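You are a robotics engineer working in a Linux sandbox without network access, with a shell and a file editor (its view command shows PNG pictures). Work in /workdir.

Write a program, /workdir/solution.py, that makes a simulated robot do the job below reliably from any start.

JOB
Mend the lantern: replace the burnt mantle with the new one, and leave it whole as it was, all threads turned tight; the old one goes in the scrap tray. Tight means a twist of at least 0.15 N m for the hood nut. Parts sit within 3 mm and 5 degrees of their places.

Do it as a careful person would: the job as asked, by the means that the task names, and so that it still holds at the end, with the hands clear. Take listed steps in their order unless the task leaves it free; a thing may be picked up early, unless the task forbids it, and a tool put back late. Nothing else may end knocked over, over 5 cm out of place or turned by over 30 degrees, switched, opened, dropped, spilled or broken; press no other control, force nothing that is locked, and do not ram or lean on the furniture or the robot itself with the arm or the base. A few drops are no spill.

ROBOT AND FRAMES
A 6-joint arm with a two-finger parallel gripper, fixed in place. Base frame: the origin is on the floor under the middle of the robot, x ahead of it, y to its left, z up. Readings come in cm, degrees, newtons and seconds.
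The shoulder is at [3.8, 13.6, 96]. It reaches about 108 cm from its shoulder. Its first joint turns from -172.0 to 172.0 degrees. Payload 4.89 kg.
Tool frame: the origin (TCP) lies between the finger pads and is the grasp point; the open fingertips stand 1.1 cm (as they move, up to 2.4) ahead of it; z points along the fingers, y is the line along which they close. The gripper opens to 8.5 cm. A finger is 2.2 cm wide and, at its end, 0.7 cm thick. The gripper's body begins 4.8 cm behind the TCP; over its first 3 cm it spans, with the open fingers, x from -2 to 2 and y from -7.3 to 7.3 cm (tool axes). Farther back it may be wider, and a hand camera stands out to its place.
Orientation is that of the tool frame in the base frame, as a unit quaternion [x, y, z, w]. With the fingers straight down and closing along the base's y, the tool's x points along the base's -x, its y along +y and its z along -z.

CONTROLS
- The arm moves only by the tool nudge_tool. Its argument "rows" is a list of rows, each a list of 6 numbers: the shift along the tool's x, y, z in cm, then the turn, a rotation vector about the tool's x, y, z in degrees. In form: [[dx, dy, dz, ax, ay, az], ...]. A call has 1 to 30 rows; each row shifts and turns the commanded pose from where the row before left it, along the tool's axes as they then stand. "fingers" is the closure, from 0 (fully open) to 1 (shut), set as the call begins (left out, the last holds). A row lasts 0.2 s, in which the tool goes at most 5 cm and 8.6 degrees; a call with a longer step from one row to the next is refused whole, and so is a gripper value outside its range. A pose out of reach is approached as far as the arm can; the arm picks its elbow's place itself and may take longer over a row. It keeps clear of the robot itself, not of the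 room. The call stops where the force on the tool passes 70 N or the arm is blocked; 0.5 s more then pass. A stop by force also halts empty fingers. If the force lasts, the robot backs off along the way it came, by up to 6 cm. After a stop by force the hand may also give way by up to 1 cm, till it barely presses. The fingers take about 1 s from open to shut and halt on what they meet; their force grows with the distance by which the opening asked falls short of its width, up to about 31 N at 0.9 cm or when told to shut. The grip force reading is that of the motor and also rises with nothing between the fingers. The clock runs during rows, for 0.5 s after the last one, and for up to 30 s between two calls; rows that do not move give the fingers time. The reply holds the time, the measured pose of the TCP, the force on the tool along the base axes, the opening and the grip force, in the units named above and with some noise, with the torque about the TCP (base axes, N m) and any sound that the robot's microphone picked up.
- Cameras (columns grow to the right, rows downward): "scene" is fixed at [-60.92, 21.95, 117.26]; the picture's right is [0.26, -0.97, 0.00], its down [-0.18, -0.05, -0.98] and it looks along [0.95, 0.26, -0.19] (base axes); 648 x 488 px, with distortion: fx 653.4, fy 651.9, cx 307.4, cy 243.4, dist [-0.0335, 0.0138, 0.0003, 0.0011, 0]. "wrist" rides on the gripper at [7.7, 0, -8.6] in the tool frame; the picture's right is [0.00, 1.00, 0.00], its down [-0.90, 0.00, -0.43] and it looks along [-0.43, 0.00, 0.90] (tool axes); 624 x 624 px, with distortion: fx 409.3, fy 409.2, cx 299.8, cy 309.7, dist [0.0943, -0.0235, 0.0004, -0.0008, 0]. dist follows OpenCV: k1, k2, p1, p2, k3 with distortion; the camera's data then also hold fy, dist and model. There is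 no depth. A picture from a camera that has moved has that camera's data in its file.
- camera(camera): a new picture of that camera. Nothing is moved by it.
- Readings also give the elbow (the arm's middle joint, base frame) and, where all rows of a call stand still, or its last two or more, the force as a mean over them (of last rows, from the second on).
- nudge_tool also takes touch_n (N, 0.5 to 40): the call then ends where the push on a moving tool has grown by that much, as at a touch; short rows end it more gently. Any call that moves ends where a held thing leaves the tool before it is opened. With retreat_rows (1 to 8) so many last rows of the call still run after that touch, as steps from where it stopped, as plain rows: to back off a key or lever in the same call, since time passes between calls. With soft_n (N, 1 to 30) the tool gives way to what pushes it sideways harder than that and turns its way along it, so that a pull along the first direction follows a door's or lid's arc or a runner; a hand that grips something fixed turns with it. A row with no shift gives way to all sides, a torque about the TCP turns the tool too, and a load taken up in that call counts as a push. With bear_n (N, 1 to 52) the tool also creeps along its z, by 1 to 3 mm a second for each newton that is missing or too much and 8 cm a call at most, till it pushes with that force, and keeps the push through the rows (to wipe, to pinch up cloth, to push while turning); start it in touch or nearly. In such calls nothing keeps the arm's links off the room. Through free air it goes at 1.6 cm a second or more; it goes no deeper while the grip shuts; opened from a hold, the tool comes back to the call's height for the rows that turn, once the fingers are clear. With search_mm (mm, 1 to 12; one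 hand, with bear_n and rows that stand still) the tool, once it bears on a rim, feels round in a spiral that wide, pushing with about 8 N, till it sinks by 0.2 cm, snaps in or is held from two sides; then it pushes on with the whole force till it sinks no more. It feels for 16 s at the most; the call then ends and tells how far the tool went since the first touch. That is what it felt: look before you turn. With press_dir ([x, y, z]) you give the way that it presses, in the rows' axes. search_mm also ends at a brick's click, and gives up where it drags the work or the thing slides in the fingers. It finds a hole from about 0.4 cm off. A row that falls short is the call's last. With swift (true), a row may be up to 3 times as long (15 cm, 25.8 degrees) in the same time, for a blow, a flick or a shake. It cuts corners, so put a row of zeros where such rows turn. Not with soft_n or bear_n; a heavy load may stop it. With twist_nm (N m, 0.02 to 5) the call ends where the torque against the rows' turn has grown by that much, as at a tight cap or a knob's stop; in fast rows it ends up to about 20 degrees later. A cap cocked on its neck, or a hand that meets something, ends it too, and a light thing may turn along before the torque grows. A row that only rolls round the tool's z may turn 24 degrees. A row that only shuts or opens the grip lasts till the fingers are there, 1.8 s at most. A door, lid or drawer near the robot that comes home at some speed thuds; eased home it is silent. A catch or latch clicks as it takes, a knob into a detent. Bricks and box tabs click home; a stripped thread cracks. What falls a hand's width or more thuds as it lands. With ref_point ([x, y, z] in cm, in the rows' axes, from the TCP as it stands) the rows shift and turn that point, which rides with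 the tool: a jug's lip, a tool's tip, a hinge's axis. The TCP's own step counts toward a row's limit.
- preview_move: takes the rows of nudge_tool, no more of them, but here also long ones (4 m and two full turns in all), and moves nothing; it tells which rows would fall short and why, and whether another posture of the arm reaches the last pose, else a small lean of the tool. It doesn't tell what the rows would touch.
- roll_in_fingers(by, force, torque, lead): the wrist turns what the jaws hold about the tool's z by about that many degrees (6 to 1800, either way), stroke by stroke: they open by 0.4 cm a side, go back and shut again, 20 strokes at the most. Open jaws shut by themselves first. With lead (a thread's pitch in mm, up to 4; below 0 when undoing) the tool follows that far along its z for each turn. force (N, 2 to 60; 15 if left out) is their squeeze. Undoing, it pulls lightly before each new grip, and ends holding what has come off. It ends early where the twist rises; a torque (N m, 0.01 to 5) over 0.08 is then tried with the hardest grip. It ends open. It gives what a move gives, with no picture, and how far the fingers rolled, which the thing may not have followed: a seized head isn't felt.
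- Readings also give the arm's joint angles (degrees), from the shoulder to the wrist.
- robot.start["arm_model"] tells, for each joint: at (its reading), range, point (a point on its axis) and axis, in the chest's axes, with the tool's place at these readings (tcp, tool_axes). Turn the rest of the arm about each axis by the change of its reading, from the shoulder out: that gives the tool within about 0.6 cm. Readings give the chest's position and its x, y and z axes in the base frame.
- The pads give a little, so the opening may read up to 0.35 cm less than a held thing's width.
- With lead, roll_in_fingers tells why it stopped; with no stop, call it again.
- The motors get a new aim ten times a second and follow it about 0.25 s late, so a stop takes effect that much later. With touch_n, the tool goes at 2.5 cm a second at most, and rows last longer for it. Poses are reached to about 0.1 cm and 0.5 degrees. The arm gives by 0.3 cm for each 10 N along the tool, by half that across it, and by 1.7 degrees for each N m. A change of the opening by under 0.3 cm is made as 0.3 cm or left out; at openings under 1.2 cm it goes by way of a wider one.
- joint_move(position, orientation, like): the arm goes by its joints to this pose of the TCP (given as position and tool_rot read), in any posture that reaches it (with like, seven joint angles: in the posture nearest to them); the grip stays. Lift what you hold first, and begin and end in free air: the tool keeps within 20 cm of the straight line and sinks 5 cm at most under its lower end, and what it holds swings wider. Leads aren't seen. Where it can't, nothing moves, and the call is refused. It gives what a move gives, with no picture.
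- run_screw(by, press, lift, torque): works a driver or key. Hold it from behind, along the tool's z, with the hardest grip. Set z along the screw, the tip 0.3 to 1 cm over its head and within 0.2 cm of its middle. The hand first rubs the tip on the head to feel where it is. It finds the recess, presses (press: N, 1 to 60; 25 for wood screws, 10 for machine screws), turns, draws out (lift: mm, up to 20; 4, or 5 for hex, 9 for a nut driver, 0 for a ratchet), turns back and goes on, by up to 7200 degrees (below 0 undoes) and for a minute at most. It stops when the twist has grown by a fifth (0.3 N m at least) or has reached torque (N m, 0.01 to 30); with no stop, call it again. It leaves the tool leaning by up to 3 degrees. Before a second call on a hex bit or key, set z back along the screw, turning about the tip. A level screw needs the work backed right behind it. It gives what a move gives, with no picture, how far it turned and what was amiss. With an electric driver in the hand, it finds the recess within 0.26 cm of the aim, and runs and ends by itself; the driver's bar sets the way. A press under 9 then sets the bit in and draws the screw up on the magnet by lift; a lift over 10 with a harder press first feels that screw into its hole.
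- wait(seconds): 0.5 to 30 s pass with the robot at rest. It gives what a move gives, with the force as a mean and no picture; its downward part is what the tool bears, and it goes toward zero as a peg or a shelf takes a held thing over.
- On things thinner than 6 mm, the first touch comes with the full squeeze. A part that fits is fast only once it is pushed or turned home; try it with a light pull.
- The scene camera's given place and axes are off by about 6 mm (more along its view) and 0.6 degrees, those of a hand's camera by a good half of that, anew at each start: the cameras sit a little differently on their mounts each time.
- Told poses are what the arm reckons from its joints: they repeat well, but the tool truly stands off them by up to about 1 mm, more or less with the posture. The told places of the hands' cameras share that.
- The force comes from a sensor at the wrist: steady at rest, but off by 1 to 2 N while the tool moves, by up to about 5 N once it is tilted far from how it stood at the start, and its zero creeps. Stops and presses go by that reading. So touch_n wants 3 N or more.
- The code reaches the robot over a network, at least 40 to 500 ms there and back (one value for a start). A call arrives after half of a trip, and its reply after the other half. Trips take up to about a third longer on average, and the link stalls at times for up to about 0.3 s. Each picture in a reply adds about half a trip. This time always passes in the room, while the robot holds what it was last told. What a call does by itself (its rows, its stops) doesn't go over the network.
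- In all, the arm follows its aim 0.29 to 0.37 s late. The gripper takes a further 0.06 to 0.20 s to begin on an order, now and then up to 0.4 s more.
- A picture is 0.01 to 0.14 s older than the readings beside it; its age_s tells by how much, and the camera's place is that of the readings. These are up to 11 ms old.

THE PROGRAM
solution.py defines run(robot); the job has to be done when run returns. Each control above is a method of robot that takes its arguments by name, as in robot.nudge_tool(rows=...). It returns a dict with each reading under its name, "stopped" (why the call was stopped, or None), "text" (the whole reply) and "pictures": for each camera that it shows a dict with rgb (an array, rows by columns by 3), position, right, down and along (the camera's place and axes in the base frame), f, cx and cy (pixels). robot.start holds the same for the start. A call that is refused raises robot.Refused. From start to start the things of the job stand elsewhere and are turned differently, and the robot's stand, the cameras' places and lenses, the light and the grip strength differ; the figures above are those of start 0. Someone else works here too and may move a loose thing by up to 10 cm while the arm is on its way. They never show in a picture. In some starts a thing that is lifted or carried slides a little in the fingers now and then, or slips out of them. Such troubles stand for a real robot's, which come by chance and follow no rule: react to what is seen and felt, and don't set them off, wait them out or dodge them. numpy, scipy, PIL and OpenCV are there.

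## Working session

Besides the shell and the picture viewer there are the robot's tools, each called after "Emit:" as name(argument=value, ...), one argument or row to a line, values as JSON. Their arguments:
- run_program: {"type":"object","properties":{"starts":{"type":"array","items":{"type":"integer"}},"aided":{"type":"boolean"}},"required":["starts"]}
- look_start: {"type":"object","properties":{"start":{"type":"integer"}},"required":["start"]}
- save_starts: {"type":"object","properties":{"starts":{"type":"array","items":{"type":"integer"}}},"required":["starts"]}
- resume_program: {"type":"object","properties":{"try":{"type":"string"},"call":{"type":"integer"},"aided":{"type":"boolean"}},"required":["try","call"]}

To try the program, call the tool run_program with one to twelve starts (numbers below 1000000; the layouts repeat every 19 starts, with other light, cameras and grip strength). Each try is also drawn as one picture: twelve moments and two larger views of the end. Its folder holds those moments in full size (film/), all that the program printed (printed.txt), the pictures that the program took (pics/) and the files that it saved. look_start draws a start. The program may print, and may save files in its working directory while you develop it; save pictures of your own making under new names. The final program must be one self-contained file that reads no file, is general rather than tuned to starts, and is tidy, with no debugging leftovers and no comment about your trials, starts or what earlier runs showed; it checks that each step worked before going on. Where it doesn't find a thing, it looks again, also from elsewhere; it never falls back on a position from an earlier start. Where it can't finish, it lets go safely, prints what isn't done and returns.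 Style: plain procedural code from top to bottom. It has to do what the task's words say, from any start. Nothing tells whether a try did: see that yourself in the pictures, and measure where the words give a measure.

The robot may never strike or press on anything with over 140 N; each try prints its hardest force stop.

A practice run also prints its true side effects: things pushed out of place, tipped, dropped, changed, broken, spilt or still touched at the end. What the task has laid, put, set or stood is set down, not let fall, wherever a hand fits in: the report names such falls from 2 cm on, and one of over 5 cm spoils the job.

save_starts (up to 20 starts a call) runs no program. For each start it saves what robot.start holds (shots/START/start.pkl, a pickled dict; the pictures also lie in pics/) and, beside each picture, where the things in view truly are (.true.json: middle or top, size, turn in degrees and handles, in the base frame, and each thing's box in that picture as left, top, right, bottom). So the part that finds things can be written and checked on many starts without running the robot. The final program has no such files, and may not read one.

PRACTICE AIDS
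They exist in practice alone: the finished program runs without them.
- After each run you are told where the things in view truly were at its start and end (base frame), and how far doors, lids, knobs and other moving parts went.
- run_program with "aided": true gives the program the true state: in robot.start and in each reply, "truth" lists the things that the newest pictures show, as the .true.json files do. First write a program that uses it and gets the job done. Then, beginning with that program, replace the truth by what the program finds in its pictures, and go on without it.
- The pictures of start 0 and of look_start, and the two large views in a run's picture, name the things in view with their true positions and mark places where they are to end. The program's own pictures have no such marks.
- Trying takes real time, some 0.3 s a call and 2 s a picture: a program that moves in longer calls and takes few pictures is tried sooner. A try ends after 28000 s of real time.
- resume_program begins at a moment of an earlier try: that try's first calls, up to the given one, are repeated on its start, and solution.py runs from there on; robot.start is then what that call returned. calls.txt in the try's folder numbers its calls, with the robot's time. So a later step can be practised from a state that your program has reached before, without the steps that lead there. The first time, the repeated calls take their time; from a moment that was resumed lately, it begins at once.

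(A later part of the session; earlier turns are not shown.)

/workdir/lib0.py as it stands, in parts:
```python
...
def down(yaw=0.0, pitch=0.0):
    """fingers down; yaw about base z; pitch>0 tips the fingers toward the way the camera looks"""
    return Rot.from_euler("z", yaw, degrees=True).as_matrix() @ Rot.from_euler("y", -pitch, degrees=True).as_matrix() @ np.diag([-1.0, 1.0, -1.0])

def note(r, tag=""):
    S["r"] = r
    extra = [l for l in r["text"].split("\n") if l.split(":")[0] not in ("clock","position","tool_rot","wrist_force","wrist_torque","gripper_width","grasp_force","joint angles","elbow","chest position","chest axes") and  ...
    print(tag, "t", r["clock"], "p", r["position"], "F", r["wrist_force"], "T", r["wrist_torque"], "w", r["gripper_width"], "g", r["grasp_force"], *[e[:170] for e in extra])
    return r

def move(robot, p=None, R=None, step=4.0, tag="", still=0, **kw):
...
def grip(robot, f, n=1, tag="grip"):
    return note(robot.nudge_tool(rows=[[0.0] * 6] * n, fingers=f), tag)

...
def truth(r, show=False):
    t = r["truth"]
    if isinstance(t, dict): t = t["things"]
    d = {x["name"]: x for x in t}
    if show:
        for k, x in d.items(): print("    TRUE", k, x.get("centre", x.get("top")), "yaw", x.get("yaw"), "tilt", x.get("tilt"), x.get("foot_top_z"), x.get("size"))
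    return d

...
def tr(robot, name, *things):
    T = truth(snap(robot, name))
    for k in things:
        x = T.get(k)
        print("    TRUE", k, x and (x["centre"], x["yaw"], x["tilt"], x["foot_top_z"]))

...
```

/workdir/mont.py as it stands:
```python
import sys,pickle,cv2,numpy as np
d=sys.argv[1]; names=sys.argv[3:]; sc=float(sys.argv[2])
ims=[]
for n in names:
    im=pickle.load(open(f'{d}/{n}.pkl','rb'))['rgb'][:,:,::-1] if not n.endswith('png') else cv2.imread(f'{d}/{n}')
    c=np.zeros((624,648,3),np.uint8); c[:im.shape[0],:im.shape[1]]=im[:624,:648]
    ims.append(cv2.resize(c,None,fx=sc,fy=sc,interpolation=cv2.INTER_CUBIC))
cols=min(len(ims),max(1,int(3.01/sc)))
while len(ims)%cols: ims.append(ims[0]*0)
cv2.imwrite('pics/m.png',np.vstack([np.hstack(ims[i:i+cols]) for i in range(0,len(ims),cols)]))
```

Emit:
resume_program(
  try="005_start2",
  call=102,
  aided=true,
)

```text
start 2: the program ran to its end; ended at 316 s after 39 calls; force stops 0; side effects: none; picture: runs/006_start2/film.png
truly, at the start (base frame, cm): new mantle middle [17.3, 79.6, 75.8], turned 156.0 degrees; glass globe middle [38.0, 73.5, 84.1], turned 0.0 degrees; heat cap middle [38.0, 73.5, 88.6], turned 0.0 degrees; lantern hood middle [38.0, 73.5, 90.3], turned 0.0 degrees; hood nut middle [38.0, 73.5, 92.8], turned 0.0 degrees; burnt mantle middle [38.0, 73.5, 83.6], turned 0.0 degrees; scrap top [60.0, 68.5, 73.9], turned 0.0 degrees
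truly, at the end (base frame, cm): new mantle middle [17.3, 79.6, 75.8], turned 156.0 degrees; glass globe middle [7.9, 73.6, 77.5], turned 0.0 degrees; heat cap middle [26.0, 84.6, 74.6], turned 0.0 degrees; lantern hood middle [17.0, 64.7, 75.2], turned 0.0 degrees; hood nut middle [27.1, 62.4, 74.3], turned 0.0 degrees; burnt mantle middle [38.0, 73.5, 83.6], turned 0.0 degrees; scrap top [60.0, 68.5, 73.9], turned 0.0 degrees; lantern base middle [38.0, 73.5, 83.3], turned 0.0 degrees; mending board middle [38.0, 73.5, 72.7], turned 0.0 degrees; scrap tray middle [60.0, 68.5, 75.0], turned 0.0 degrees; lantern leaflet middle [53.4, 107.2, 85.3], turned -7.0 degrees
8.51 g 0.0
 -> [38.  73.5 96. ] t 272.3 p [37.98, 73.51, 96.02] F [0.2, -0.6, -0.3] T [0.08, 0.03, 0.0] w 8.51 g 0.1
 -> [38.  73.5 89.5] t 276.2 p [38.01, 73.47, 89.53] F [0.0, -1.0, -0.1] T [0.13, 0.01, 0.01] w 8.51 g 0.2
 -> [38.  73.5 85. ] t 278.8 p [37.99, 73.48, 88.18] F [0.1, -0.5, 0.8] T [0.07, 0.0, -0.01] w 8.51 g 0.0 stopped in row 9: the force on the tool changed by as much as was asked; the commanded pose now lies on the row's line, as far along as the tool got
 -> [38.   73.5  88.58] t 280.4 p [37.99, 73.52, 88.54] F [-0.6, -0.5, -0.6] T [0.08, -0.09, -0.02] w 8.51 g 0.1
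grip t 282.5 p [37.99, 73.52, 88.55] F [-0.6, -0.2, -0.7] T [0.01, -0.11, -0.01] w 5.81 g 18.1 mean force: [-0.63, -0.6, -0.72]
    TRUE glass globe ([38.0, 73.5, 84.1], 0.0, 0, [80.1, 88.1])
 -> [ 38.    73.5  103.04] t 289.6 p [38.07, 73.57, 103.06] F [-0.4, -0.2, -1.0] T [0.02, -0.05, -0.02] w 5.81 g 17.4
    TRUE glass globe ([38.1, 73.5, 98.6], 0.0, 0, [94.6, 102.7])
 -> [  8.    73.5  103.06] t 292.6 p [8.02, 73.44, 103.24] F [0.4, -0.1, -1.3] T [0.02, 0.07, -0.01] w 5.81 g 17.4
 -> [ 8.   73.5  82.74] t 294.7 p [7.88, 73.59, 82.69] F [0.0, 0.6, -0.9] T [-0.09, 0.0, 0.0] w 5.81 g 17.7
touch t 297.7 p [7.86, 73.6, 81.94] F [0.1, 0.5, 0.9] T [-0.01, 0.01, 0.01] w 5.81 g 17.7 stopped in row 11: the force on the tool changed by as much as was asked; the commanded pose now lies on the row's line, as far along as the tool got
grip t 299.2 p [7.85, 73.59, 81.94] F [-0.3, 0.1, 0.2] T [0.0, -0.05, 0.0] w 8.51 g 0.1 mean force: [-0.09, 0.3, 0.41]
 -> [ 8.   73.5  87.94] t 300.6 p [8.02, 73.48, 87.97] F [0.0, -0.2, -0.1] T [0.03, 0.01, -0.03] w 8.51 g 0.1
    TRUE glass globe ([7.9, 73.6, 77.5], 0.0, 0, [73.5, 81.5])
 -> [  8.   73.5 104. ] t 302.9 p [8.02, 73.52, 103.98] F [-0.2, -0.2, -0.3] T [0.03, -0.02, -0.01] w 8.51 g 0.0
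 -> [ 38.   73.5 104. ] t 305.4 p [38.07, 73.48, 103.87] F [-0.6, 0.3, -0.2] T [-0.04, -0.1, 0.0] w 8.51 g 0.1
 -> [38.  73.5 96. ] t 306.8 p [37.97, 73.45, 96.08] F [-0.5, -0.1, 0.6] T [0.01, -0.07, -0.01] w 8.51 g 0.1
 -> [ 38.   61.5 103. ] t 308.9 p [38.05, 61.47, 102.94] F [0.0, 0.0, 0.1] T [-0.01, 0.01, -0.01] w 8.51 g 0.0
view -> [38.   65.24 89.68] t 311.2 p [37.96, 65.35, 89.79] F [1.6, 1.1, -0.3] T [-0.07, 0.11, 0.13] w 8.51 g 0.1
 -> [ 38.   61.5 103. ] t 313.9 p [38.02, 61.4, 102.91] F [0.0, 0.0, -0.6] T [-0.01, 0.01, 0.0] w 8.51 g 0.2
 -> [ 38.   73.5 100. ] t 315.6 p [37.91, 73.5, 100.0] F [-0.3, -0.8, 0.6] T [0.12, -0.06, -0.01] w 8.51 g 0.0
```

```bash
cd /workdir && head -22 runs/006_start2/printed.txt | cut -c1-200; python3 mont.py runs/006_start2 1 cap_up cap_down globe_top globe_up globe_down burnt_side; tail -1 runs/006_start2/calls.txt
```

```text
start t 243.2 p [38.0, 73.58, 99.95] F [0.4, -1.0, -0.2] T [0.16, 0.07, 0.0] w 8.51 g 0.0
grip t 244.9 p [38.0, 73.59, 99.98] F [0.0, 0.1, -0.3] T [-0.02, 0.0, -0.01] w 4.72 g 0.1 mean force: [0.02, -0.19, -0.08]
 -> [38.  73.5 91.1] t 249.5 p [38.03, 73.46, 91.15] F [0.1, -0.6, 0.1] T [0.09, 0.0, 0.01] w 4.72 g 0.1
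grip t 251.2 p [38.03, 73.46, 91.15] F [-0.1, -0.7, 0.6] T [0.12, -0.01, 0.0] w 2.81 g 31.2 mean force: [-0.09, -0.69, 0.35]
    TRUE heat cap ([38.1, 73.5, 88.6], 0.0, 0, [87.5, 89.8])
 -> [38.  73.5 99. ] t 255.6 p [38.05, 73.46, 98.96] F [0.0, -0.7, -0.9] T [0.09, 0.0, -0.02] w 2.81 g 31.3
    TRUE heat cap ([38.0, 73.5, 96.5], 0.0, 1, [95.3, 97.7])
 -> [26.   84.5  98.96] t 257.9 p [26.04, 84.48, 98.96] F [-0.3, -0.3, -0.6] T [0.04, -0.03, -0.01] w 2.81 g 30.7
 -> [26.  84.5 77.9] t 260.1 p [25.89, 84.48, 77.86] F [-0.6, -0.4, -1.0] T [0.06, -0.07, -0.01] w 2.81 g 30.1
touch t 263.2 p [25.93, 84.51, 77.18] F [-0.7, 0.4, 0.1] T [-0.02, -0.12, 0.0] w 2.81 g 31.1 stopped in row 12: the force on the tool changed by as much as was asked; the commanded pose now lies on th
grip t 264.7 p [25.93, 84.51, 77.18] F [-0.5, 0.5, -0.4] T [-0.07, -0.08, -0.01] w 5.02 g 0.1 mean force: [-0.62, 0.25, -0.25]
 -> [26.   84.5  83.18] t 266.2 p [25.94, 84.48, 83.17] F [0.2, -0.2, -0.4] T [0.02, 0.02, -0.02] w 5.02 g 0.0
    TRUE heat cap ([26.0, 84.6, 74.6], 0.0, 0, [73.5, 75.8])
 -> [ 26.   84.5 104. ] t 268.8 p [26.0, 84.41, 102.75] F [-0.7, -0.4, -0.2] T [0.04, -0.09, 0.0] w 5.02 g 0.0 out of reach, approached as far as the arm can: row 6 (row 6: joint 3 at its end (1 is at
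 -> [ 38.   73.5 104. ] t 270.8 p [38.03, 73.5, 104.0] F [0.0, -0.2, 0.2] T [0.01, 0.0, -0.01] w 8.51 g 0.0
 -> [38.  73.5 96. ] t 272.3 p [37.98, 73.51, 96.02] F [0.2, -0.6, -0.3] T [0.08, 0.03, 0.0] w 8.51 g 0.1
 -> [38.  73.5 89.5] t 276.2 p [38.01, 73.47, 89.53] F [0.0, -1.0, -0.1] T [0.13, 0.01, 0.01] w 8.51 g 0.2
 -> [38.  73.5 85. ] t 278.8 p [37.99, 73.48, 88.18] F [0.1, -0.5, 0.8] T [0.07, 0.0, -0.01] w 8.51 g 0.0 stopped in row 9: the force on the tool changed by as much as was asked; the commanded pose no
 -> [38.   73.5  88.58] t 280.4 p [37.99, 73.52, 88.54] F [-0.6, -0.5, -0.6] T [0.08, -0.09, -0.02] w 8.51 g 0.1
grip t 282.5 p [37.99, 73.52, 88.55] F [-0.6, -0.2, -0.7] T [0.01, -0.11, -0.01] w 5.81 g 18.1 mean force: [-0.63, -0.6, -0.72]
    TRUE glass globe ([38.0, 73.5, 84.1], 0.0, 0, [80.1, 88.1])
 -> [ 38.    73.5  103.04] t 289.6 p [38.07, 73.57, 103.06] F [-0.4, -0.2, -1.0] T [0.02, -0.05, -0.02] w 5.81 g 17.4
141 315.6 s nudge_tool
```

View /workdir/pics/m.png

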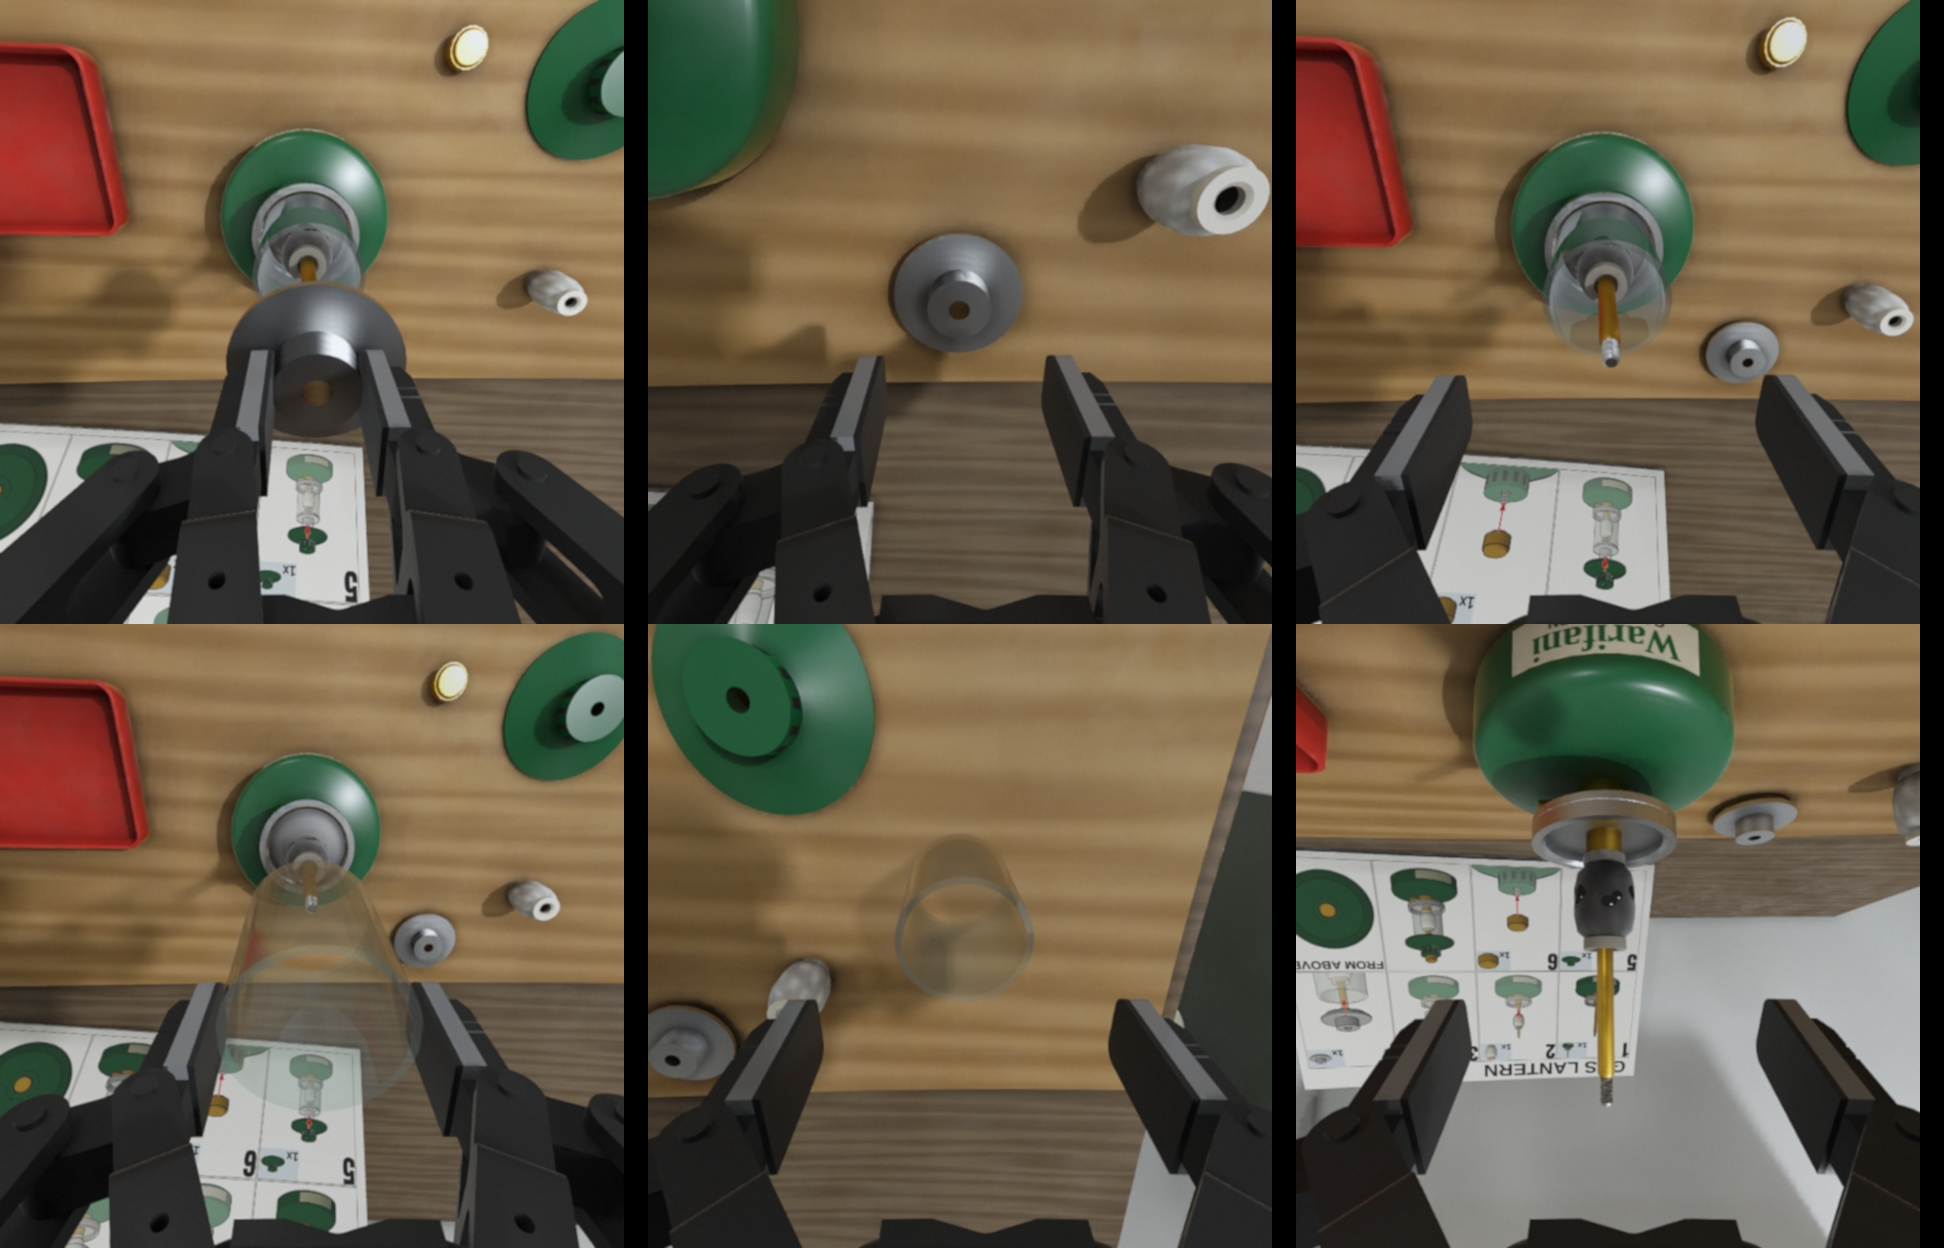

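```bash
cd /workdir && cat lib0.py > solution.py; cat >> solution.py <<'E'

def run(robot):
    note(robot.start, "start")
    x, y = 38.0, 73.5
    R = down(90); RT = down(70, 35)
    P = np.array([x, y, 83.9]); a = RT[:, 2]
    move(robot, P - a * 1.2 + [-3, -9, 14], RT, fingers=0.35)
    move(robot, P - a * 7.2, RT)
    move(robot, P - a * 1.2, RT, step=0.5, touch_n=5); tr(robot, "b0", "burnt mantle")
    grip(robot, 1 - 2.7 / 8.5, 2); tr(robot, "b1", "burnt mantle")
    move(robot, P - a * 1.2 + [0, 0, 13], RT, step=1, touch_n=6); tr(robot, "b2", "burnt mantle")
    Q = np.array([60, 68.5, 73.9 + 2.6])
    move(robot, Q - a * 1.2 + [0, 0, 20], RT)
    move(robot, Q - a * 1.2 + [0, 0, 1], RT, touch_n=6)
    note(robot.nudge_tool(rows=[list(RT.T @ [0, 0, -0.1]) + [0,0,0]]*18, touch_n=4), "touch")
    grip(robot, 0.45); tr(robot, "b3", "burnt mantle")
    move(robot, Q - a * 6, RT); tr(robot, "b4", "burnt mantle")
    move(robot, Q - a * 6 + [0, 0, 20], RT)
    move(robot, [x, y, 100], R); tr(robot, "rod", "burnt mantle")
    mx, my = 17.3, 79.6
    move(robot, [mx, my, 98], R)
    move(robot, [mx, my, 84], R); tr(robot, "m0", "new mantle")
    move(robot, [mx, my, 80.05], R, step=1)
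    grip(robot, 1 - 1.8 / 8.5, 2); tr(robot, "m1", "new mantle")
    move(robot, [mx, my, 100.5], R); tr(robot, "m2", "new mantle")
    move(robot, [x, y, 100.5], R); tr(robot, "m3", "new mantle")
    move(robot, [x, y, 97.5], R, step=0.15, touch_n=3); tr(robot, "m4", "new mantle")
    move(robot, [x, y, 88.4], R, step=0.5, touch_n=3); tr(robot, "m5", "new mantle")
    grip(robot, 0.5); tr(robot, "m6", "new mantle")
    move(robot, [x, y, 99], R); tr(robot, "m7", "new mantle")
E
```

```text
(no output)
```

Emit:
resume_program(
  try="006_start2",
  call=141,
  aided=true,
)

```text
start 2: the program ran to its end; ended at 382 s after 36 calls; force stops 0; side effects: none; picture: runs/007_start2/film.png
truly, at the start (base frame, cm): new mantle middle [17.3, 79.6, 75.8], turned 156.0 degrees; glass globe middle [38.0, 73.5, 84.1], turned 0.0 degrees; heat cap middle [38.0, 73.5, 88.6], turned 0.0 degrees; lantern hood middle [38.0, 73.5, 90.3], turned 0.0 degrees; hood nut middle [38.0, 73.5, 92.8], turned 0.0 degrees; burnt mantle middle [38.0, 73.5, 83.6], turned 0.0 degrees; scrap top [60.0, 68.5, 73.9], turned 0.0 degrees
truly, at the end (base frame, cm): new mantle middle [38.1, 73.5, 83.6], turned 158.0 degrees; glass globe middle [7.9, 73.6, 77.5], turned 0.0 degrees; heat cap middle [26.0, 84.6, 74.6], turned 0.0 degrees; lantern hood middle [17.0, 64.7, 75.2], turned 0.0 degrees; hood nut middle [27.1, 62.4, 74.3], turned 0.0 degrees; burnt mantle middle [60.1, 68.6, 76.2], turned -1.0 degrees; scrap top [60.0, 68.5, 73.9], turned 0.0 degrees; lantern base middle [38.0, 73.5, 83.3], turned 0.0 degrees; mending board middle [38.0, 73.5, 72.7], turned 0.0 degrees; scrap tray middle [60.0, 68.5, 75.0], turned 0.0 degrees; lantern leaflet middle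 [53.4, 107.2, 85.3], turned -7.0 degrees
9, 0.6] T [-0.09, 0.14, -0.01] w 2.84 g 16.7 stopped in row 14: the force on the tool changed by as much as was asked; the commanded pose now lies on the row's line, as far along as the tool got
grip t 347.6 p [59.83, 67.89, 77.53] F [0.8, 0.5, -0.3] T [-0.06, 0.13, 0.01] w 4.69 g 0.0 mean force: [0.77, 0.66, -0.18]
    TRUE burnt mantle ([60.1, 68.6, 76.2], -1.0, 0, [73.9, 78.6])
 -> [58.82 65.27 81.41] t 349.3 p [58.8, 65.28, 81.33] F [0.7, 0.4, -0.7] T [-0.01, 0.1, -0.01] w 4.69 g 0.1
    TRUE burnt mantle ([60.1, 68.6, 76.2], -1.0, 0, [73.9, 78.6])
 -> [ 58.82  65.27 101.41] t 351.8 p [58.85, 65.3, 101.54] F [0.8, -0.1, -1.2] T [0.09, 0.1, -0.01] w 4.69 g 0.1
 -> [ 38.   73.5 100. ] t 353.9 p [37.97, 73.38, 99.9] F [-0.5, -0.4, -0.2] T [0.08, -0.06, -0.01] w 4.69 g 0.0
    TRUE burnt mantle ([60.1, 68.6, 76.2], -1.0, 0, [73.9, 78.6])
 -> [17.3 79.6 98. ] t 356.6 p [17.32, 79.69, 98.11] F [-0.5, -0.5, -0.1] T [0.08, -0.08, -0.01] w 4.69 g 0.1
 -> [17.3 79.6 84. ] t 358.4 p [17.33, 79.63, 83.94] F [-0.2, -0.3, 0.0] T [0.04, -0.03, 0.01] w 4.69 g 0.1
    TRUE new mantle ([17.3, 79.6, 75.8], 156.0, 0, [73.5, 78.2])
 -> [17.3  79.6  80.05] t 360.5 p [17.29, 79.59, 80.1] F [-0.4, -0.1, 0.4] T [0.02, -0.04, -0.01] w 4.69 g 0.0
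grip t 362.8 p [17.29, 79.57, 80.08] F [-0.2, 0.0, 0.1] T [-0.01, -0.01, 0.01] w 1.91 g 17.0 mean force: [0.01, -0.32, 0.15]
    TRUE new mantle ([17.3, 79.6, 75.9], 157.0, 0, [73.5, 78.2])
 -> [ 17.3  79.6 100.5] t 365.4 p [17.37, 79.48, 100.45] F [0.0, -0.3, -0.3] T [0.04, 0.01, -0.01] w 1.91 g 17.1
    TRUE new mantle ([17.4, 79.5, 96.3], 157.0, 1, [93.9, 98.6])
 -> [ 38.   73.5 100.5] t 367.9 p [38.02, 73.6, 100.43] F [-0.7, -0.6, -0.3] T [0.07, -0.09, 0.0] w 1.91 g 17.1
    TRUE new mantle ([38.0, 73.6, 96.2], 158.0, 1, [93.8, 98.6])
 -> [38.  73.5 97.5] t 373.2 p [38.01, 73.52, 97.38] F [-0.3, -0.5, -0.2] T [0.05, -0.04, 0.02] w 1.91 g 17.2
    TRUE new mantle ([38.0, 73.5, 93.2], 157.0, 1, [90.8, 95.5])
 -> [38.  73.5 88.4] t 378.1 p [38.06, 73.49, 88.45] F [-0.4, -0.7, 0.0] T [0.09, -0.05, 0.01] w 1.91 g 16.8
    TRUE new mantle ([38.1, 73.5, 84.2], 157.0, 0, [81.9, 86.6])
grip t 380.1 p [38.06, 73.49, 88.45] F [-0.5, -0.5, 0.5] T [0.07, -0.07, 0.01] w 4.29 g 0.0 mean force: [-0.5, -0.54, 0.3]
    TRUE new mantle ([38.1, 73.5, 83.6], 158.0, 0, [81.3, 86.0])
 -> [38.  73.5 99. ] t 382.0 p [37.95, 73.47, 98.97] F [-0.2, -0.4, 0.1] T [0.05, -0.01, -0.01] w 4.29 g 0.1
    TRUE new mantle ([38.1, 73.5, 83.6], 158.0, 0, [81.3, 86.0])
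```

```bash
cd /workdir && head -20 runs/007_start2/printed.txt | cut -c1-200; python3 mont.py runs/007_start2 0.75 b1 b2 b4 rod m1 m3 m5 m7; tail -1 runs/007_start2/calls.txt
```

```text
start t 315.6 p [37.9, 73.51, 100.01] F [-0.3, -0.8, 0.6] T [0.12, -0.06, -0.01] w 8.51 g 0.0
 -> [34.76 63.85 98.88] t 317.8 p [34.78, 63.87, 98.87] F [0.8, 0.4, -0.3] T [-0.04, 0.12, 0.0] w 5.51 g 0.1
 -> [36.59 69.62 89.8 ] t 319.3 p [36.63, 69.52, 89.73] F [0.9, 1.0, -0.3] T [-0.1, 0.12, -0.01] w 5.51 g 0.1
 -> [37.76 72.85 84.88] t 322.6 p [37.69, 72.87, 84.94] F [0.2, 0.2, -0.3] T [-0.01, 0.04, -0.02] w 5.51 g 0.0
    TRUE burnt mantle ([38.0, 73.5, 83.6], 0.0, 0, [81.3, 86.0])
grip t 324.8 p [37.73, 72.85, 84.93] F [0.4, 0.1, -0.3] T [0.01, 0.07, -0.02] w 2.84 g 17.4 mean force: [0.3, 0.13, -0.26]
    TRUE burnt mantle ([38.0, 73.5, 83.7], -1.0, 0, [81.3, 86.0])
 -> [37.76 72.85 97.88] t 331.3 p [37.68, 72.85, 97.89] F [0.4, 0.2, -0.9] T [0.04, 0.06, -0.03] w 2.84 g 16.3
    TRUE burnt mantle ([37.9, 73.5, 96.6], -1.0, 0, [94.3, 99.0])
 -> [59.76 67.85 97.48] t 333.8 p [59.73, 67.8, 97.5] F [0.5, 0.5, -0.8] T [-0.02, 0.07, -0.04] w 2.84 g 17.1
 -> [59.76 67.85 78.48] t 342.4 p [59.82, 67.88, 78.49] F [0.4, 0.2, -0.3] T [-0.03, 0.08, -0.01] w 2.84 g 16.4
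touch t 346.0 p [59.83, 67.89, 77.53] F [0.8, 0.9, 0.6] T [-0.09, 0.14, -0.01] w 2.84 g 16.7 stopped in row 14: the force on the tool changed by as much as was asked; the commanded pose now lies on th
grip t 347.6 p [59.83, 67.89, 77.53] F [0.8, 0.5, -0.3] T [-0.06, 0.13, 0.01] w 4.69 g 0.0 mean force: [0.77, 0.66, -0.18]
    TRUE burnt mantle ([60.1, 68.6, 76.2], -1.0, 0, [73.9, 78.6])
 -> [58.82 65.27 81.41] t 349.3 p [58.8, 65.28, 81.33] F [0.7, 0.4, -0.7] T [-0.01, 0.1, -0.01] w 4.69 g 0.1
    TRUE burnt mantle ([60.1, 68.6, 76.2], -1.0, 0, [73.9, 78.6])
 -> [ 58.82  65.27 101.41] t 351.8 p [58.85, 65.3, 101.54] F [0.8, -0.1, -1.2] T [0.09, 0.1, -0.01] w 4.69 g 0.1
 -> [ 38.   73.5 100. ] t 353.9 p [37.97, 73.38, 99.9] F [-0.5, -0.4, -0.2] T [0.08, -0.06, -0.01] w 4.69 g 0.0
    TRUE burnt mantle ([60.1, 68.6, 76.2], -1.0, 0, [73.9, 78.6])
 -> [17.3 79.6 98. ] t 356.6 p [17.32, 79.69, 98.11] F [-0.5, -0.5, -0.1] T [0.08, -0.08, -0.01] w 4.69 g 0.1
177 382.2 s camera
```

View /workdir/pics/m.png

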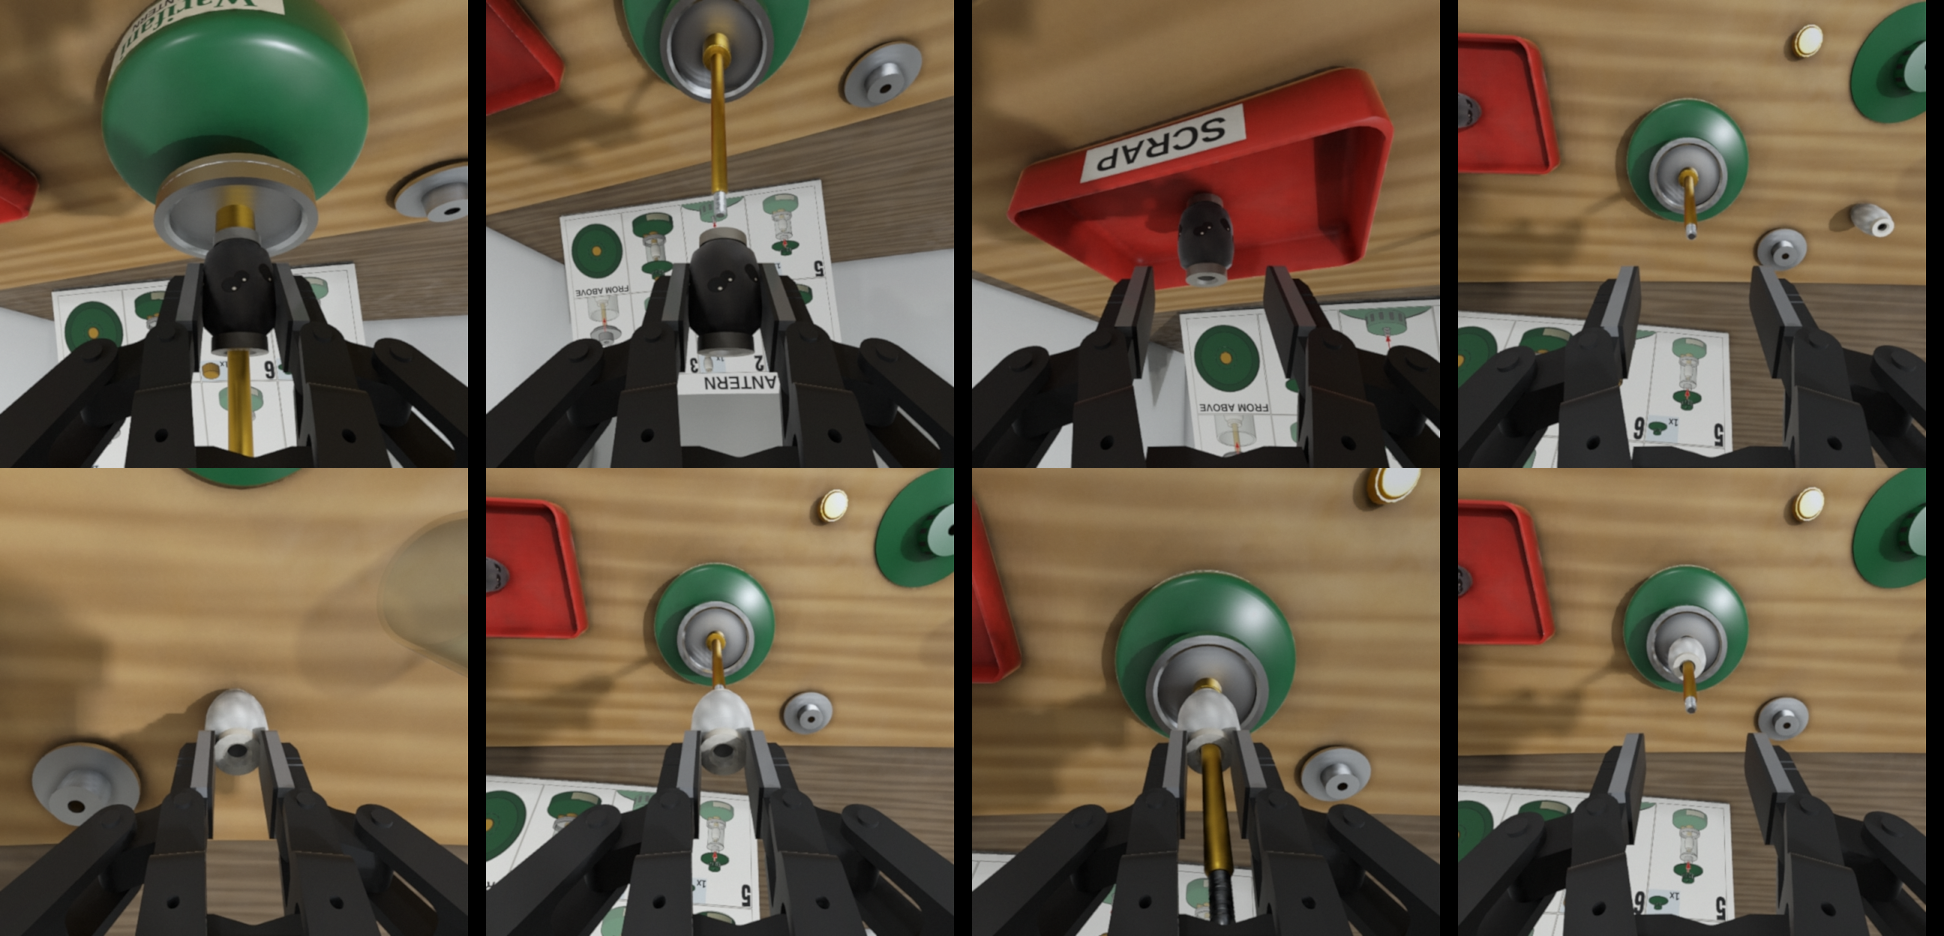

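```bash
cd /workdir && cat lib0.py > solution.py; cat >> solution.py <<'E'

def back(robot, name, xy, zg, zs, opening, width, zup):
    x, y = 38.0, 73.5
    R = down(90); n = name.split()[-1]
    move(robot, [xy[0], xy[1], 98], R, fingers=1 - opening / 8.5)
    move(robot, [xy[0], xy[1], zg + 5], R); tr(robot, n + "0", name)
    move(robot, [xy[0], xy[1], zg], R, step=1)
    grip(robot, 1 - width / 8.5, 2)
    move(robot, [xy[0], xy[1], zup], R)
    move(robot, [x, y, zup], R); move(robot, [x, y, zup], R); tr(robot, n + "1", name)
    move(robot, [x, y, zs + 1.0], R, step=0.5, touch_n=3)
    note(robot.nudge_tool(rows=[[0,0,0.1,0,0,0]]*18, touch_n=4), "touch"); tr(robot, n + "2", name)
    if n == "nut": return
    grip(robot, 1 - opening / 8.5)
    move(robot, [x, y, 98], R); tr(robot, n + "3", name)

def run(robot):
    note(robot.start, "start")
    back(robot, "glass globe", [7.9, 73.6], 81.95, 88.55, 8.5, 5.5, 102.2)
    back(robot, "heat cap", [26.0, 84.55], 77.1, 91.1, 5, 0, 98)
    back(robot, "lantern hood", [17.0, 64.65], 77.9, 93.0, 6.5, 0, 98.5)
    back(robot, "hood nut", [27.1, 62.4], 76.1, 95.2, 4.5, 0, 97)
E
```

```text
(no output)
```

Emit:
resume_program(
  try="007_start2",
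  call=177,
  aided=true,
)

```text
start 2: the program ran to its end; ended at 478 s after 57 calls; force stops 0; side effects: ln nut is still touched; picture: runs/008_start2/film.png
truly, at the start (base frame, cm): new mantle middle [17.3, 79.6, 75.8], turned 156.0 degrees; glass globe middle [38.0, 73.5, 84.1], turned 0.0 degrees; heat cap middle [38.0, 73.5, 88.6], turned 0.0 degrees; lantern hood middle [38.0, 73.5, 90.3], turned 0.0 degrees; hood nut middle [38.0, 73.5, 92.8], turned 0.0 degrees; burnt mantle middle [38.0, 73.5, 83.6], turned 0.0 degrees; scrap top [60.0, 68.5, 73.9], turned 0.0 degrees
truly, at the end (base frame, cm): new mantle middle [38.1, 73.5, 83.6], turned 158.0 degrees; glass globe middle [38.0, 73.6, 84.1], turned 0.0 degrees; heat cap middle [38.0, 73.6, 88.6], turned 0.0 degrees; lantern hood middle [38.1, 73.6, 90.3], turned 0.0 degrees; hood nut middle [38.0, 73.5, 93.4], turned 0.0 degrees; burnt mantle middle [60.1, 68.6, 76.2], turned -1.0 degrees; scrap top [60.0, 68.5, 73.9], turned 0.0 degrees; lantern base middle [38.0, 73.5, 83.3], turned 0.0 degrees; mending board middle [38.0, 73.5, 72.7], turned 0.0 degrees; scrap tray middle [60.0, 68.5, 75.0], turned 0.0 degrees; lantern leaflet middle [53.4, 107.2, 85.3], turned -7.0 degrees
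.9, -0.6] T [0.08, -0.01, 0.01] w 4.09 g 30.3 mean force: [0.0, -0.65, -0.14]
 -> [17.   64.65 98.5 ] t 446.0 p [16.97, 64.65, 98.5] F [-0.6, -0.7, -1.1] T [0.11, -0.08, -0.01] w 4.09 g 30.2
 -> [38.  73.5 98.5] t 448.2 p [38.0, 73.48, 98.48] F [-0.4, -0.3, -2.0] T [0.02, -0.06, 0.0] w 4.09 g 30.7
 -> [38.  73.5 98.5] t 449.3 p [38.01, 73.49, 98.58] F [-0.4, -0.7, -1.1] T [0.09, -0.07, -0.01] w 4.09 g 30.7
    TRUE lantern hood ([38.1, 73.5, 95.9], 0.0, 0, [94.1, 97.6])
 -> [38.  73.5 94. ] t 452.6 p [38.03, 73.52, 93.93] F [-0.1, -0.2, -1.0] T [0.01, -0.01, 0.01] w 4.09 g 30.7
touch t 456.1 p [38.05, 73.55, 92.97] F [0.4, -0.6, 0.3] T [0.11, 0.04, 0.01] w 4.09 g 30.6 stopped in row 14: the force on the tool changed by as much as was asked; the commanded pose now lies on the row's line, as far along as the tool got
    TRUE lantern hood ([38.1, 73.6, 90.3], 0.0, 0, [88.6, 92.0])
grip t 458.0 p [38.05, 73.55, 92.97] F [0.1, -0.8, 0.1] T [0.11, 0.02, 0.01] w 6.53 g 0.1 mean force: [0.32, -0.62, -0.05]
 -> [38.  73.5 98. ] t 459.4 p [37.96, 73.48, 97.97] F [0.2, -0.9, -0.7] T [0.12, 0.04, -0.02] w 6.53 g 0.1
    TRUE lantern hood ([38.1, 73.6, 90.3], 0.0, 0, [88.6, 92.0])
 -> [27.1 62.4 98. ] t 461.5 p [27.06, 62.4, 97.99] F [-0.1, -0.7, -0.6] T [0.09, 0.0, -0.01] w 4.52 g 0.0
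 -> [27.1 62.4 81.1] t 463.5 p [27.15, 62.36, 81.11] F [-0.8, -0.2, -0.5] T [0.0, -0.1, -0.01] w 4.52 g 0.1
    TRUE hood nut ([27.1, 62.4, 74.3], 0.0, 0, [73.5, 75.1])
 -> [27.1 62.4 76.1] t 466.0 p [27.1, 62.41, 76.18] F [0.0, -0.5, -0.6] T [0.07, -0.02, 0.0] w 4.52 g 0.1
grip t 467.9 p [27.1, 62.4, 76.18] F [-0.2, -0.6, -0.4] T [0.09, -0.04, 0.01] w 2.41 g 30.9 mean force: [-0.13, -0.73, -0.38]
 -> [27.1 62.4 97. ] t 470.0 p [27.02, 62.35, 96.99] F [-0.3, -0.2, -0.9] T [0.01, -0.04, -0.01] w 2.41 g 30.8
 -> [38.  73.5 97. ] t 471.8 p [38.01, 73.54, 96.91] F [-0.3, -0.8, -0.7] T [0.09, -0.05, -0.01] w 2.41 g 30.7
 -> [38.  73.5 97. ] t 472.9 p [37.99, 73.52, 97.02] F [-0.4, -1.1, -0.9] T [0.14, -0.06, 0.0] w 2.41 g 30.8
    TRUE hood nut ([38.0, 73.6, 95.2], 0.0, 0, [94.4, 96.0])
 -> [38.  73.5 96.2] t 474.6 p [38.03, 73.56, 96.22] F [-0.8, -0.7, -0.7] T [0.09, -0.11, 0.0] w 2.41 g 30.4
touch t 477.7 p [38.0, 73.44, 95.25] F [-0.5, -2.6, 0.4] T [0.07, 0.06, 0.01] w 2.41 g 30.7 stopped in row 11: the force on the tool changed by as much as was asked; the commanded pose now lies on the row's line, as far along as the tool got
    TRUE hood nut ([38.0, 73.5, 93.4], 0.0, 0, [92.6, 94.2])
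```

```bash
cd /workdir && grep -E "TRUE|touch" runs/008_start2/printed.txt | cut -c1-150; tail -4 runs/008_start2/calls.txt
```

```text
    TRUE glass globe ([7.9, 73.6, 77.5], 0.0, 0, [73.5, 81.5])
    TRUE glass globe ([38.1, 73.5, 97.8], 0.0, 0, [93.7, 101.8])
touch t 406.9 p [37.99, 73.56, 88.55] F [0.0, -0.1, 0.7] T [0.01, 0.01, 0.0] w 5.81 g 17.8 stopped in row 13: the force on the tool changed by as much
    TRUE glass globe ([38.0, 73.6, 84.1], 0.0, 0, [80.1, 88.1])
    TRUE glass globe ([38.0, 73.6, 84.1], 0.0, 0, [80.1, 88.1])
    TRUE heat cap ([26.0, 84.6, 74.6], 0.0, 0, [73.5, 75.8])
    TRUE heat cap ([38.1, 73.5, 95.5], 0.0, 0, [94.3, 96.6])
touch t 431.2 p [37.94, 73.54, 91.13] F [-0.5, -0.7, 0.1] T [0.1, -0.09, 0.01] w 2.81 g 30.8 stopped in row 12: the force on the tool changed by as mu
    TRUE heat cap ([38.0, 73.6, 88.7], 0.0, 0, [87.5, 89.8])
    TRUE heat cap ([38.0, 73.5, 88.6], 0.0, 0, [87.5, 89.8])
    TRUE lantern hood ([17.0, 64.7, 75.2], 0.0, 0, [73.5, 76.9])
    TRUE lantern hood ([38.1, 73.5, 95.9], 0.0, 0, [94.1, 97.6])
touch t 456.1 p [38.05, 73.55, 92.97] F [0.4, -0.6, 0.3] T [0.11, 0.04, 0.01] w 4.09 g 30.6 stopped in row 14: the force on the tool changed by as muc
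    TRUE lantern hood ([38.1, 73.6, 90.3], 0.0, 0, [88.6, 92.0])
    TRUE lantern hood ([38.1, 73.6, 90.3], 0.0, 0, [88.6, 92.0])
    TRUE hood nut ([27.1, 62.4, 74.3], 0.0, 0, [73.5, 75.1])
    TRUE hood nut ([38.0, 73.6, 95.2], 0.0, 0, [94.4, 96.0])
touch t 477.7 p [38.0, 73.44, 95.25] F [-0.5, -2.6, 0.4] T [0.07, 0.06, 0.01] w 2.41 g 30.7 stopped in row 11: the force on the tool changed by as muc
    TRUE hood nut ([38.0, 73.5, 93.4], 0.0, 0, [92.6, 94.2])
231 473.1 s camera
232 474.6 s nudge_tool
233 477.7 s nudge_tool
234 477.9 s camera
```

```bash
cd /workdir && cat lib0.py > solution.py; cat >> solution.py <<'E'

def run(robot):
    note(robot.start, "start")
    Z = [[0.0]*6]
    note(robot.nudge_tool(rows=[[0,0,0.06,0,0,0]] + Z*3), "press")
    for k in range(14):
        r = note(robot.nudge_tool(rows=[[0,0,0.1*7.5/360,0,0,7.5]]*24 + Z*3, twist_nm=0.08), "on")
        tr(robot, "x", "hood nut")
        if r["stopped"]: break
        grip(robot, 0.58)
        note(robot.nudge_tool(rows=[[0,0,0,0,0,-20]]*9), "back")
        grip(robot, 1)
    for k in range(12):
        r = note(robot.nudge_tool(rows=[[0,0,0,0,0,4]] + Z*3), "tight")
        print("     j", r["joint angles"][-1], truth(r)["hood nut"]["yaw"])
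    tr(robot, "x", "hood nut")
E
```

```text
(no output)
```

Emit:
resume_program(
  try="008_start2",
  call=234,
  aided=true,
)

```text
start 2: the program ran to its end; ended at 661 s after 71 calls; force stops 0; side effects: ln nut is still touched; picture: runs/009_start2/film.png
truly, at the start (base frame, cm): new mantle middle [17.3, 79.6, 75.8], turned 156.0 degrees; glass globe middle [38.0, 73.5, 84.1], turned 0.0 degrees; heat cap middle [38.0, 73.5, 88.6], turned 0.0 degrees; lantern hood middle [38.0, 73.5, 90.3], turned 0.0 degrees; hood nut middle [38.0, 73.5, 92.8], turned 0.0 degrees; burnt mantle middle [38.0, 73.5, 83.6], turned 0.0 degrees; scrap top [60.0, 68.5, 73.9], turned 0.0 degrees
truly, at the end (base frame, cm): new mantle middle [38.2, 73.5, 83.7], turned 156.0 degrees; glass globe middle [38.1, 73.5, 84.1], turned -1.0 degrees; heat cap middle [38.2, 73.4, 88.7], turned 0.0 degrees; lantern hood middle [38.2, 73.4, 90.3], turned 1.0 degrees; hood nut middle [38.2, 73.4, 92.8], turned -5.0 degrees; burnt mantle middle [60.1, 68.6, 76.2], turned -1.0 degrees; scrap top [60.0, 68.5, 73.9], turned 0.0 degrees; lantern base middle [38.2, 73.5, 83.3], turned -1.0 degrees; mending board middle [38.0, 73.5, 72.7], turned 0.0 degrees; scrap tray middle [60.0, 68.5, 75.0], turned 0.0 degrees; lantern leaflet middle [53.4, 107.2, 85.3], turned -7.0 degrees
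ean force: [-0.15, 0.31, 0.01] stopped in row 26: the torque grew by the amount asked; the commanded pose is now the measured one
    TRUE hood nut ([38.0, 73.5, 92.8], 0.0, 0, [92.0, 93.6])
tight t 644.1 p [38.02, 73.48, 95.19] F [0.1, 0.0, -0.4] T [-0.03, 0.04, 0.1] w 2.41 g 30.6 mean force: [0.22, -0.09, -0.29]
     j 150.8 -3.0
tight t 645.9 p [38.03, 73.48, 95.19] F [0.3, 0.3, 0.4] T [-0.06, 0.01, 0.01] w 2.24 g 30.3 mean force: [0.01, 0.2, 0.19]
     j 155.1 17.0
tight t 647.6 p [38.03, 73.48, 95.19] F [0.0, 0.3, -0.6] T [-0.05, 0.01, 0.05] w 2.24 g 30.8 mean force: [0.07, 0.37, -0.41]
     j 158.8 13.0
tight t 649.3 p [38.03, 73.48, 95.19] F [-0.7, -0.3, -0.5] T [0.03, -0.09, 0.06] w 2.24 g 31.0 mean force: [-0.43, -0.19, -0.47]
     j 162.8 9.0
tight t 651.1 p [38.03, 73.48, 95.19] F [0.1, 0.1, -0.1] T [-0.03, 0.04, 0.06] w 2.24 g 30.7 mean force: [0.14, 0.21, -0.02]
     j 166.9 5.0
tight t 652.8 p [38.03, 73.48, 95.19] F [0.1, 0.0, -0.3] T [-0.04, 0.01, 0.1] w 2.24 g 30.7 mean force: [-0.01, -0.02, -0.34]
     j 170.9 0.0
tight t 654.5 p [38.03, 73.48, 95.19] F [-0.5, 0.3, -0.4] T [-0.05, -0.05, 0.07] w 2.24 g 30.6 mean force: [-0.59, 0.45, -0.17]
     j 174.7 -3.0
tight t 655.7 p [38.04, 73.47, 95.19] F [-1.0, 3.2, 0.3] T [-0.13, -0.17, 0.11] w 2.24 g 30.9 out of reach, approached as far as the arm can: row 1 (row 1: joint 6 at its end (1 is at the shoulder); short by 0.1 cm and 4.0 degrees)
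     j 175.1 -4.0
tight t 656.8 p [38.05, 73.46, 95.19] F [-3.3, 1.5, 0.3] T [-0.13, -0.11, 0.07] w 2.24 g 30.6 out of reach, approached as far as the arm can: row 1 (row 1: joint 6 at its end (1 is at the shoulder); short by 0.1 cm and 4.0 degrees)
     j 175.1 -4.0
tight t 658.0 p [38.1, 73.44, 95.2] F [-2.7, 3.9, 0.2] T [-0.1, -0.03, 0.06] w 2.24 g 31.0 out of reach, approached as far as the arm can: row 1 (row 1: joint 6 at its end (1 is at the shoulder); short by 0.1 cm and 4.0 degrees)
     j 175.3 -4.0
tight t 659.1 p [38.14, 73.42, 95.21] F [-3.1, 3.6, 0.5] T [-0.06, 0.02, 0.01] w 2.24 g 31.3 out of reach, approached as far as the arm can: row 1 (row 1: joint 6 at its end (1 is at the shoulder); short by 0.1 cm and 4.0 degrees)
     j 175.4 -4.0
tight t 660.2 p [38.22, 73.39, 95.23] F [-3.0, 2.8, 0.4] T [0.05, -0.08, 0.0] w 2.24 g 30.5 out of reach, approached as far as the arm can: row 1 (row 1: joint 6 at its end (1 is at the shoulder); short by 0.1 cm and 4.0 degrees)
     j 175.2 -5.0
    TRUE hood nut ([38.2, 73.4, 92.8], -5.0, 0, [92.0, 93.6])
```

```bash
cd /workdir && grep -E "TRUE|^on|press" runs/009_start2/printed.txt | cut -c1-190
```

```text
press t 479.8 p [38.03, 73.45, 95.23] F [-0.2, -2.2, 0.6] T [0.04, 0.07, 0.01] w 2.41 g 30.8 mean force: [-0.31, -2.4, 0.66]
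on t 487.3 p [38.01, 73.51, 95.19] F [-0.6, -0.8, -0.3] T [0.12, -0.11, 0.01] w 2.41 g 30.5 mean force: [-0.56, -0.44, -0.27]
    TRUE hood nut ([38.0, 73.5, 93.3], 180.0, 0, [92.5, 94.1])
on t 501.8 p [37.99, 73.43, 95.17] F [-0.4, -0.3, -0.8] T [0.01, -0.02, 0.0] w 2.41 g 31.0 mean force: [-0.51, -0.92, -0.86]
    TRUE hood nut ([38.0, 73.5, 93.3], 0.0, 0, [92.5, 94.1])
on t 516.1 p [38.04, 73.47, 95.14] F [-0.1, -1.0, -2.5] T [0.09, 0.02, 0.01] w 2.41 g 30.6 mean force: [-0.55, -1.01, -0.63]
    TRUE hood nut ([38.0, 73.5, 93.2], 179.0, 0, [92.4, 94.0])
on t 531.7 p [38.01, 73.49, 95.17] F [0.3, 0.3, -0.9] T [-0.07, 0.06, 0.0] w 2.41 g 30.6 mean force: [0.04, 0.21, -0.73]
    TRUE hood nut ([38.0, 73.5, 93.2], -1.0, 0, [92.4, 94.0])
on t 546.4 p [38.03, 73.49, 95.16] F [0.3, -0.2, -2.9] T [0.0, 0.08, 0.0] w 2.41 g 30.4 mean force: [0.02, -0.19, -1.2]
    TRUE hood nut ([38.0, 73.5, 93.1], 179.0, 0, [92.3, 93.9])
on t 561.6 p [38.02, 73.44, 95.18] F [0.4, -0.7, -0.2] T [0.08, 0.1, 0.01] w 2.41 g 31.3 mean force: [0.26, -0.49, -0.2]
    TRUE hood nut ([38.0, 73.5, 93.1], 0.0, 0, [92.3, 93.9])
on t 574.1 p [38.0, 73.5, 95.15] F [-0.2, 0.0, -0.6] T [-0.01, -0.01, 0.01] w 2.41 g 30.9 mean force: [-0.06, 0.16, -0.62]
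    TRUE hood nut ([38.0, 73.5, 93.0], 180.0, 0, [92.2, 93.8])
on t 586.9 p [38.0, 73.48, 95.15] F [0.3, -0.2, -0.7] T [0.03, 0.11, 0.01] w 2.41 g 31.0 mean force: [0.08, -0.02, -0.59]
    TRUE hood nut ([38.0, 73.5, 93.0], 0.0, 0, [92.2, 93.8])
on t 599.4 p [38.02, 73.49, 95.16] F [0.3, 0.4, -0.4] T [-0.08, 0.05, 0.0] w 2.41 g 30.8 mean force: [0.04, 0.11, -0.29]
    TRUE hood nut ([38.0, 73.5, 92.9], -180.0, 0, [92.1, 93.7])
on t 614.6 p [38.01, 73.51, 95.14] F [-1.6, -0.6, -2.4] T [0.04, -0.18, 0.01] w 2.41 g 31.1 mean force: [-1.21, -0.42, -0.64]
    TRUE hood nut ([38.0, 73.5, 92.9], 0.0, 0, [92.1, 93.7])
on t 629.4 p [38.0, 73.47, 95.2] F [0.0, 0.1, -0.8] T [0.0, 0.03, 0.01] w 2.41 g 30.8 mean force: [-0.42, 0.17, -0.56]
    TRUE hood nut ([38.0, 73.5, 92.8], -180.0, 0, [92.0, 93.6])
on t 642.0 p [38.02, 73.48, 95.19] F [0.4, 0.5, 0.2] T [-0.08, 0.06, 0.01] w 2.41 g 30.2 mean force: [-0.15, 0.31, 0.01] stopped in row 26: the torque grew by the amount asked; the commanded
    TRUE hood nut ([38.0, 73.5, 92.8], 0.0, 0, [92.0, 93.6])
    TRUE hood nut ([38.2, 73.4, 92.8], -5.0, 0, [92.0, 93.6])
```

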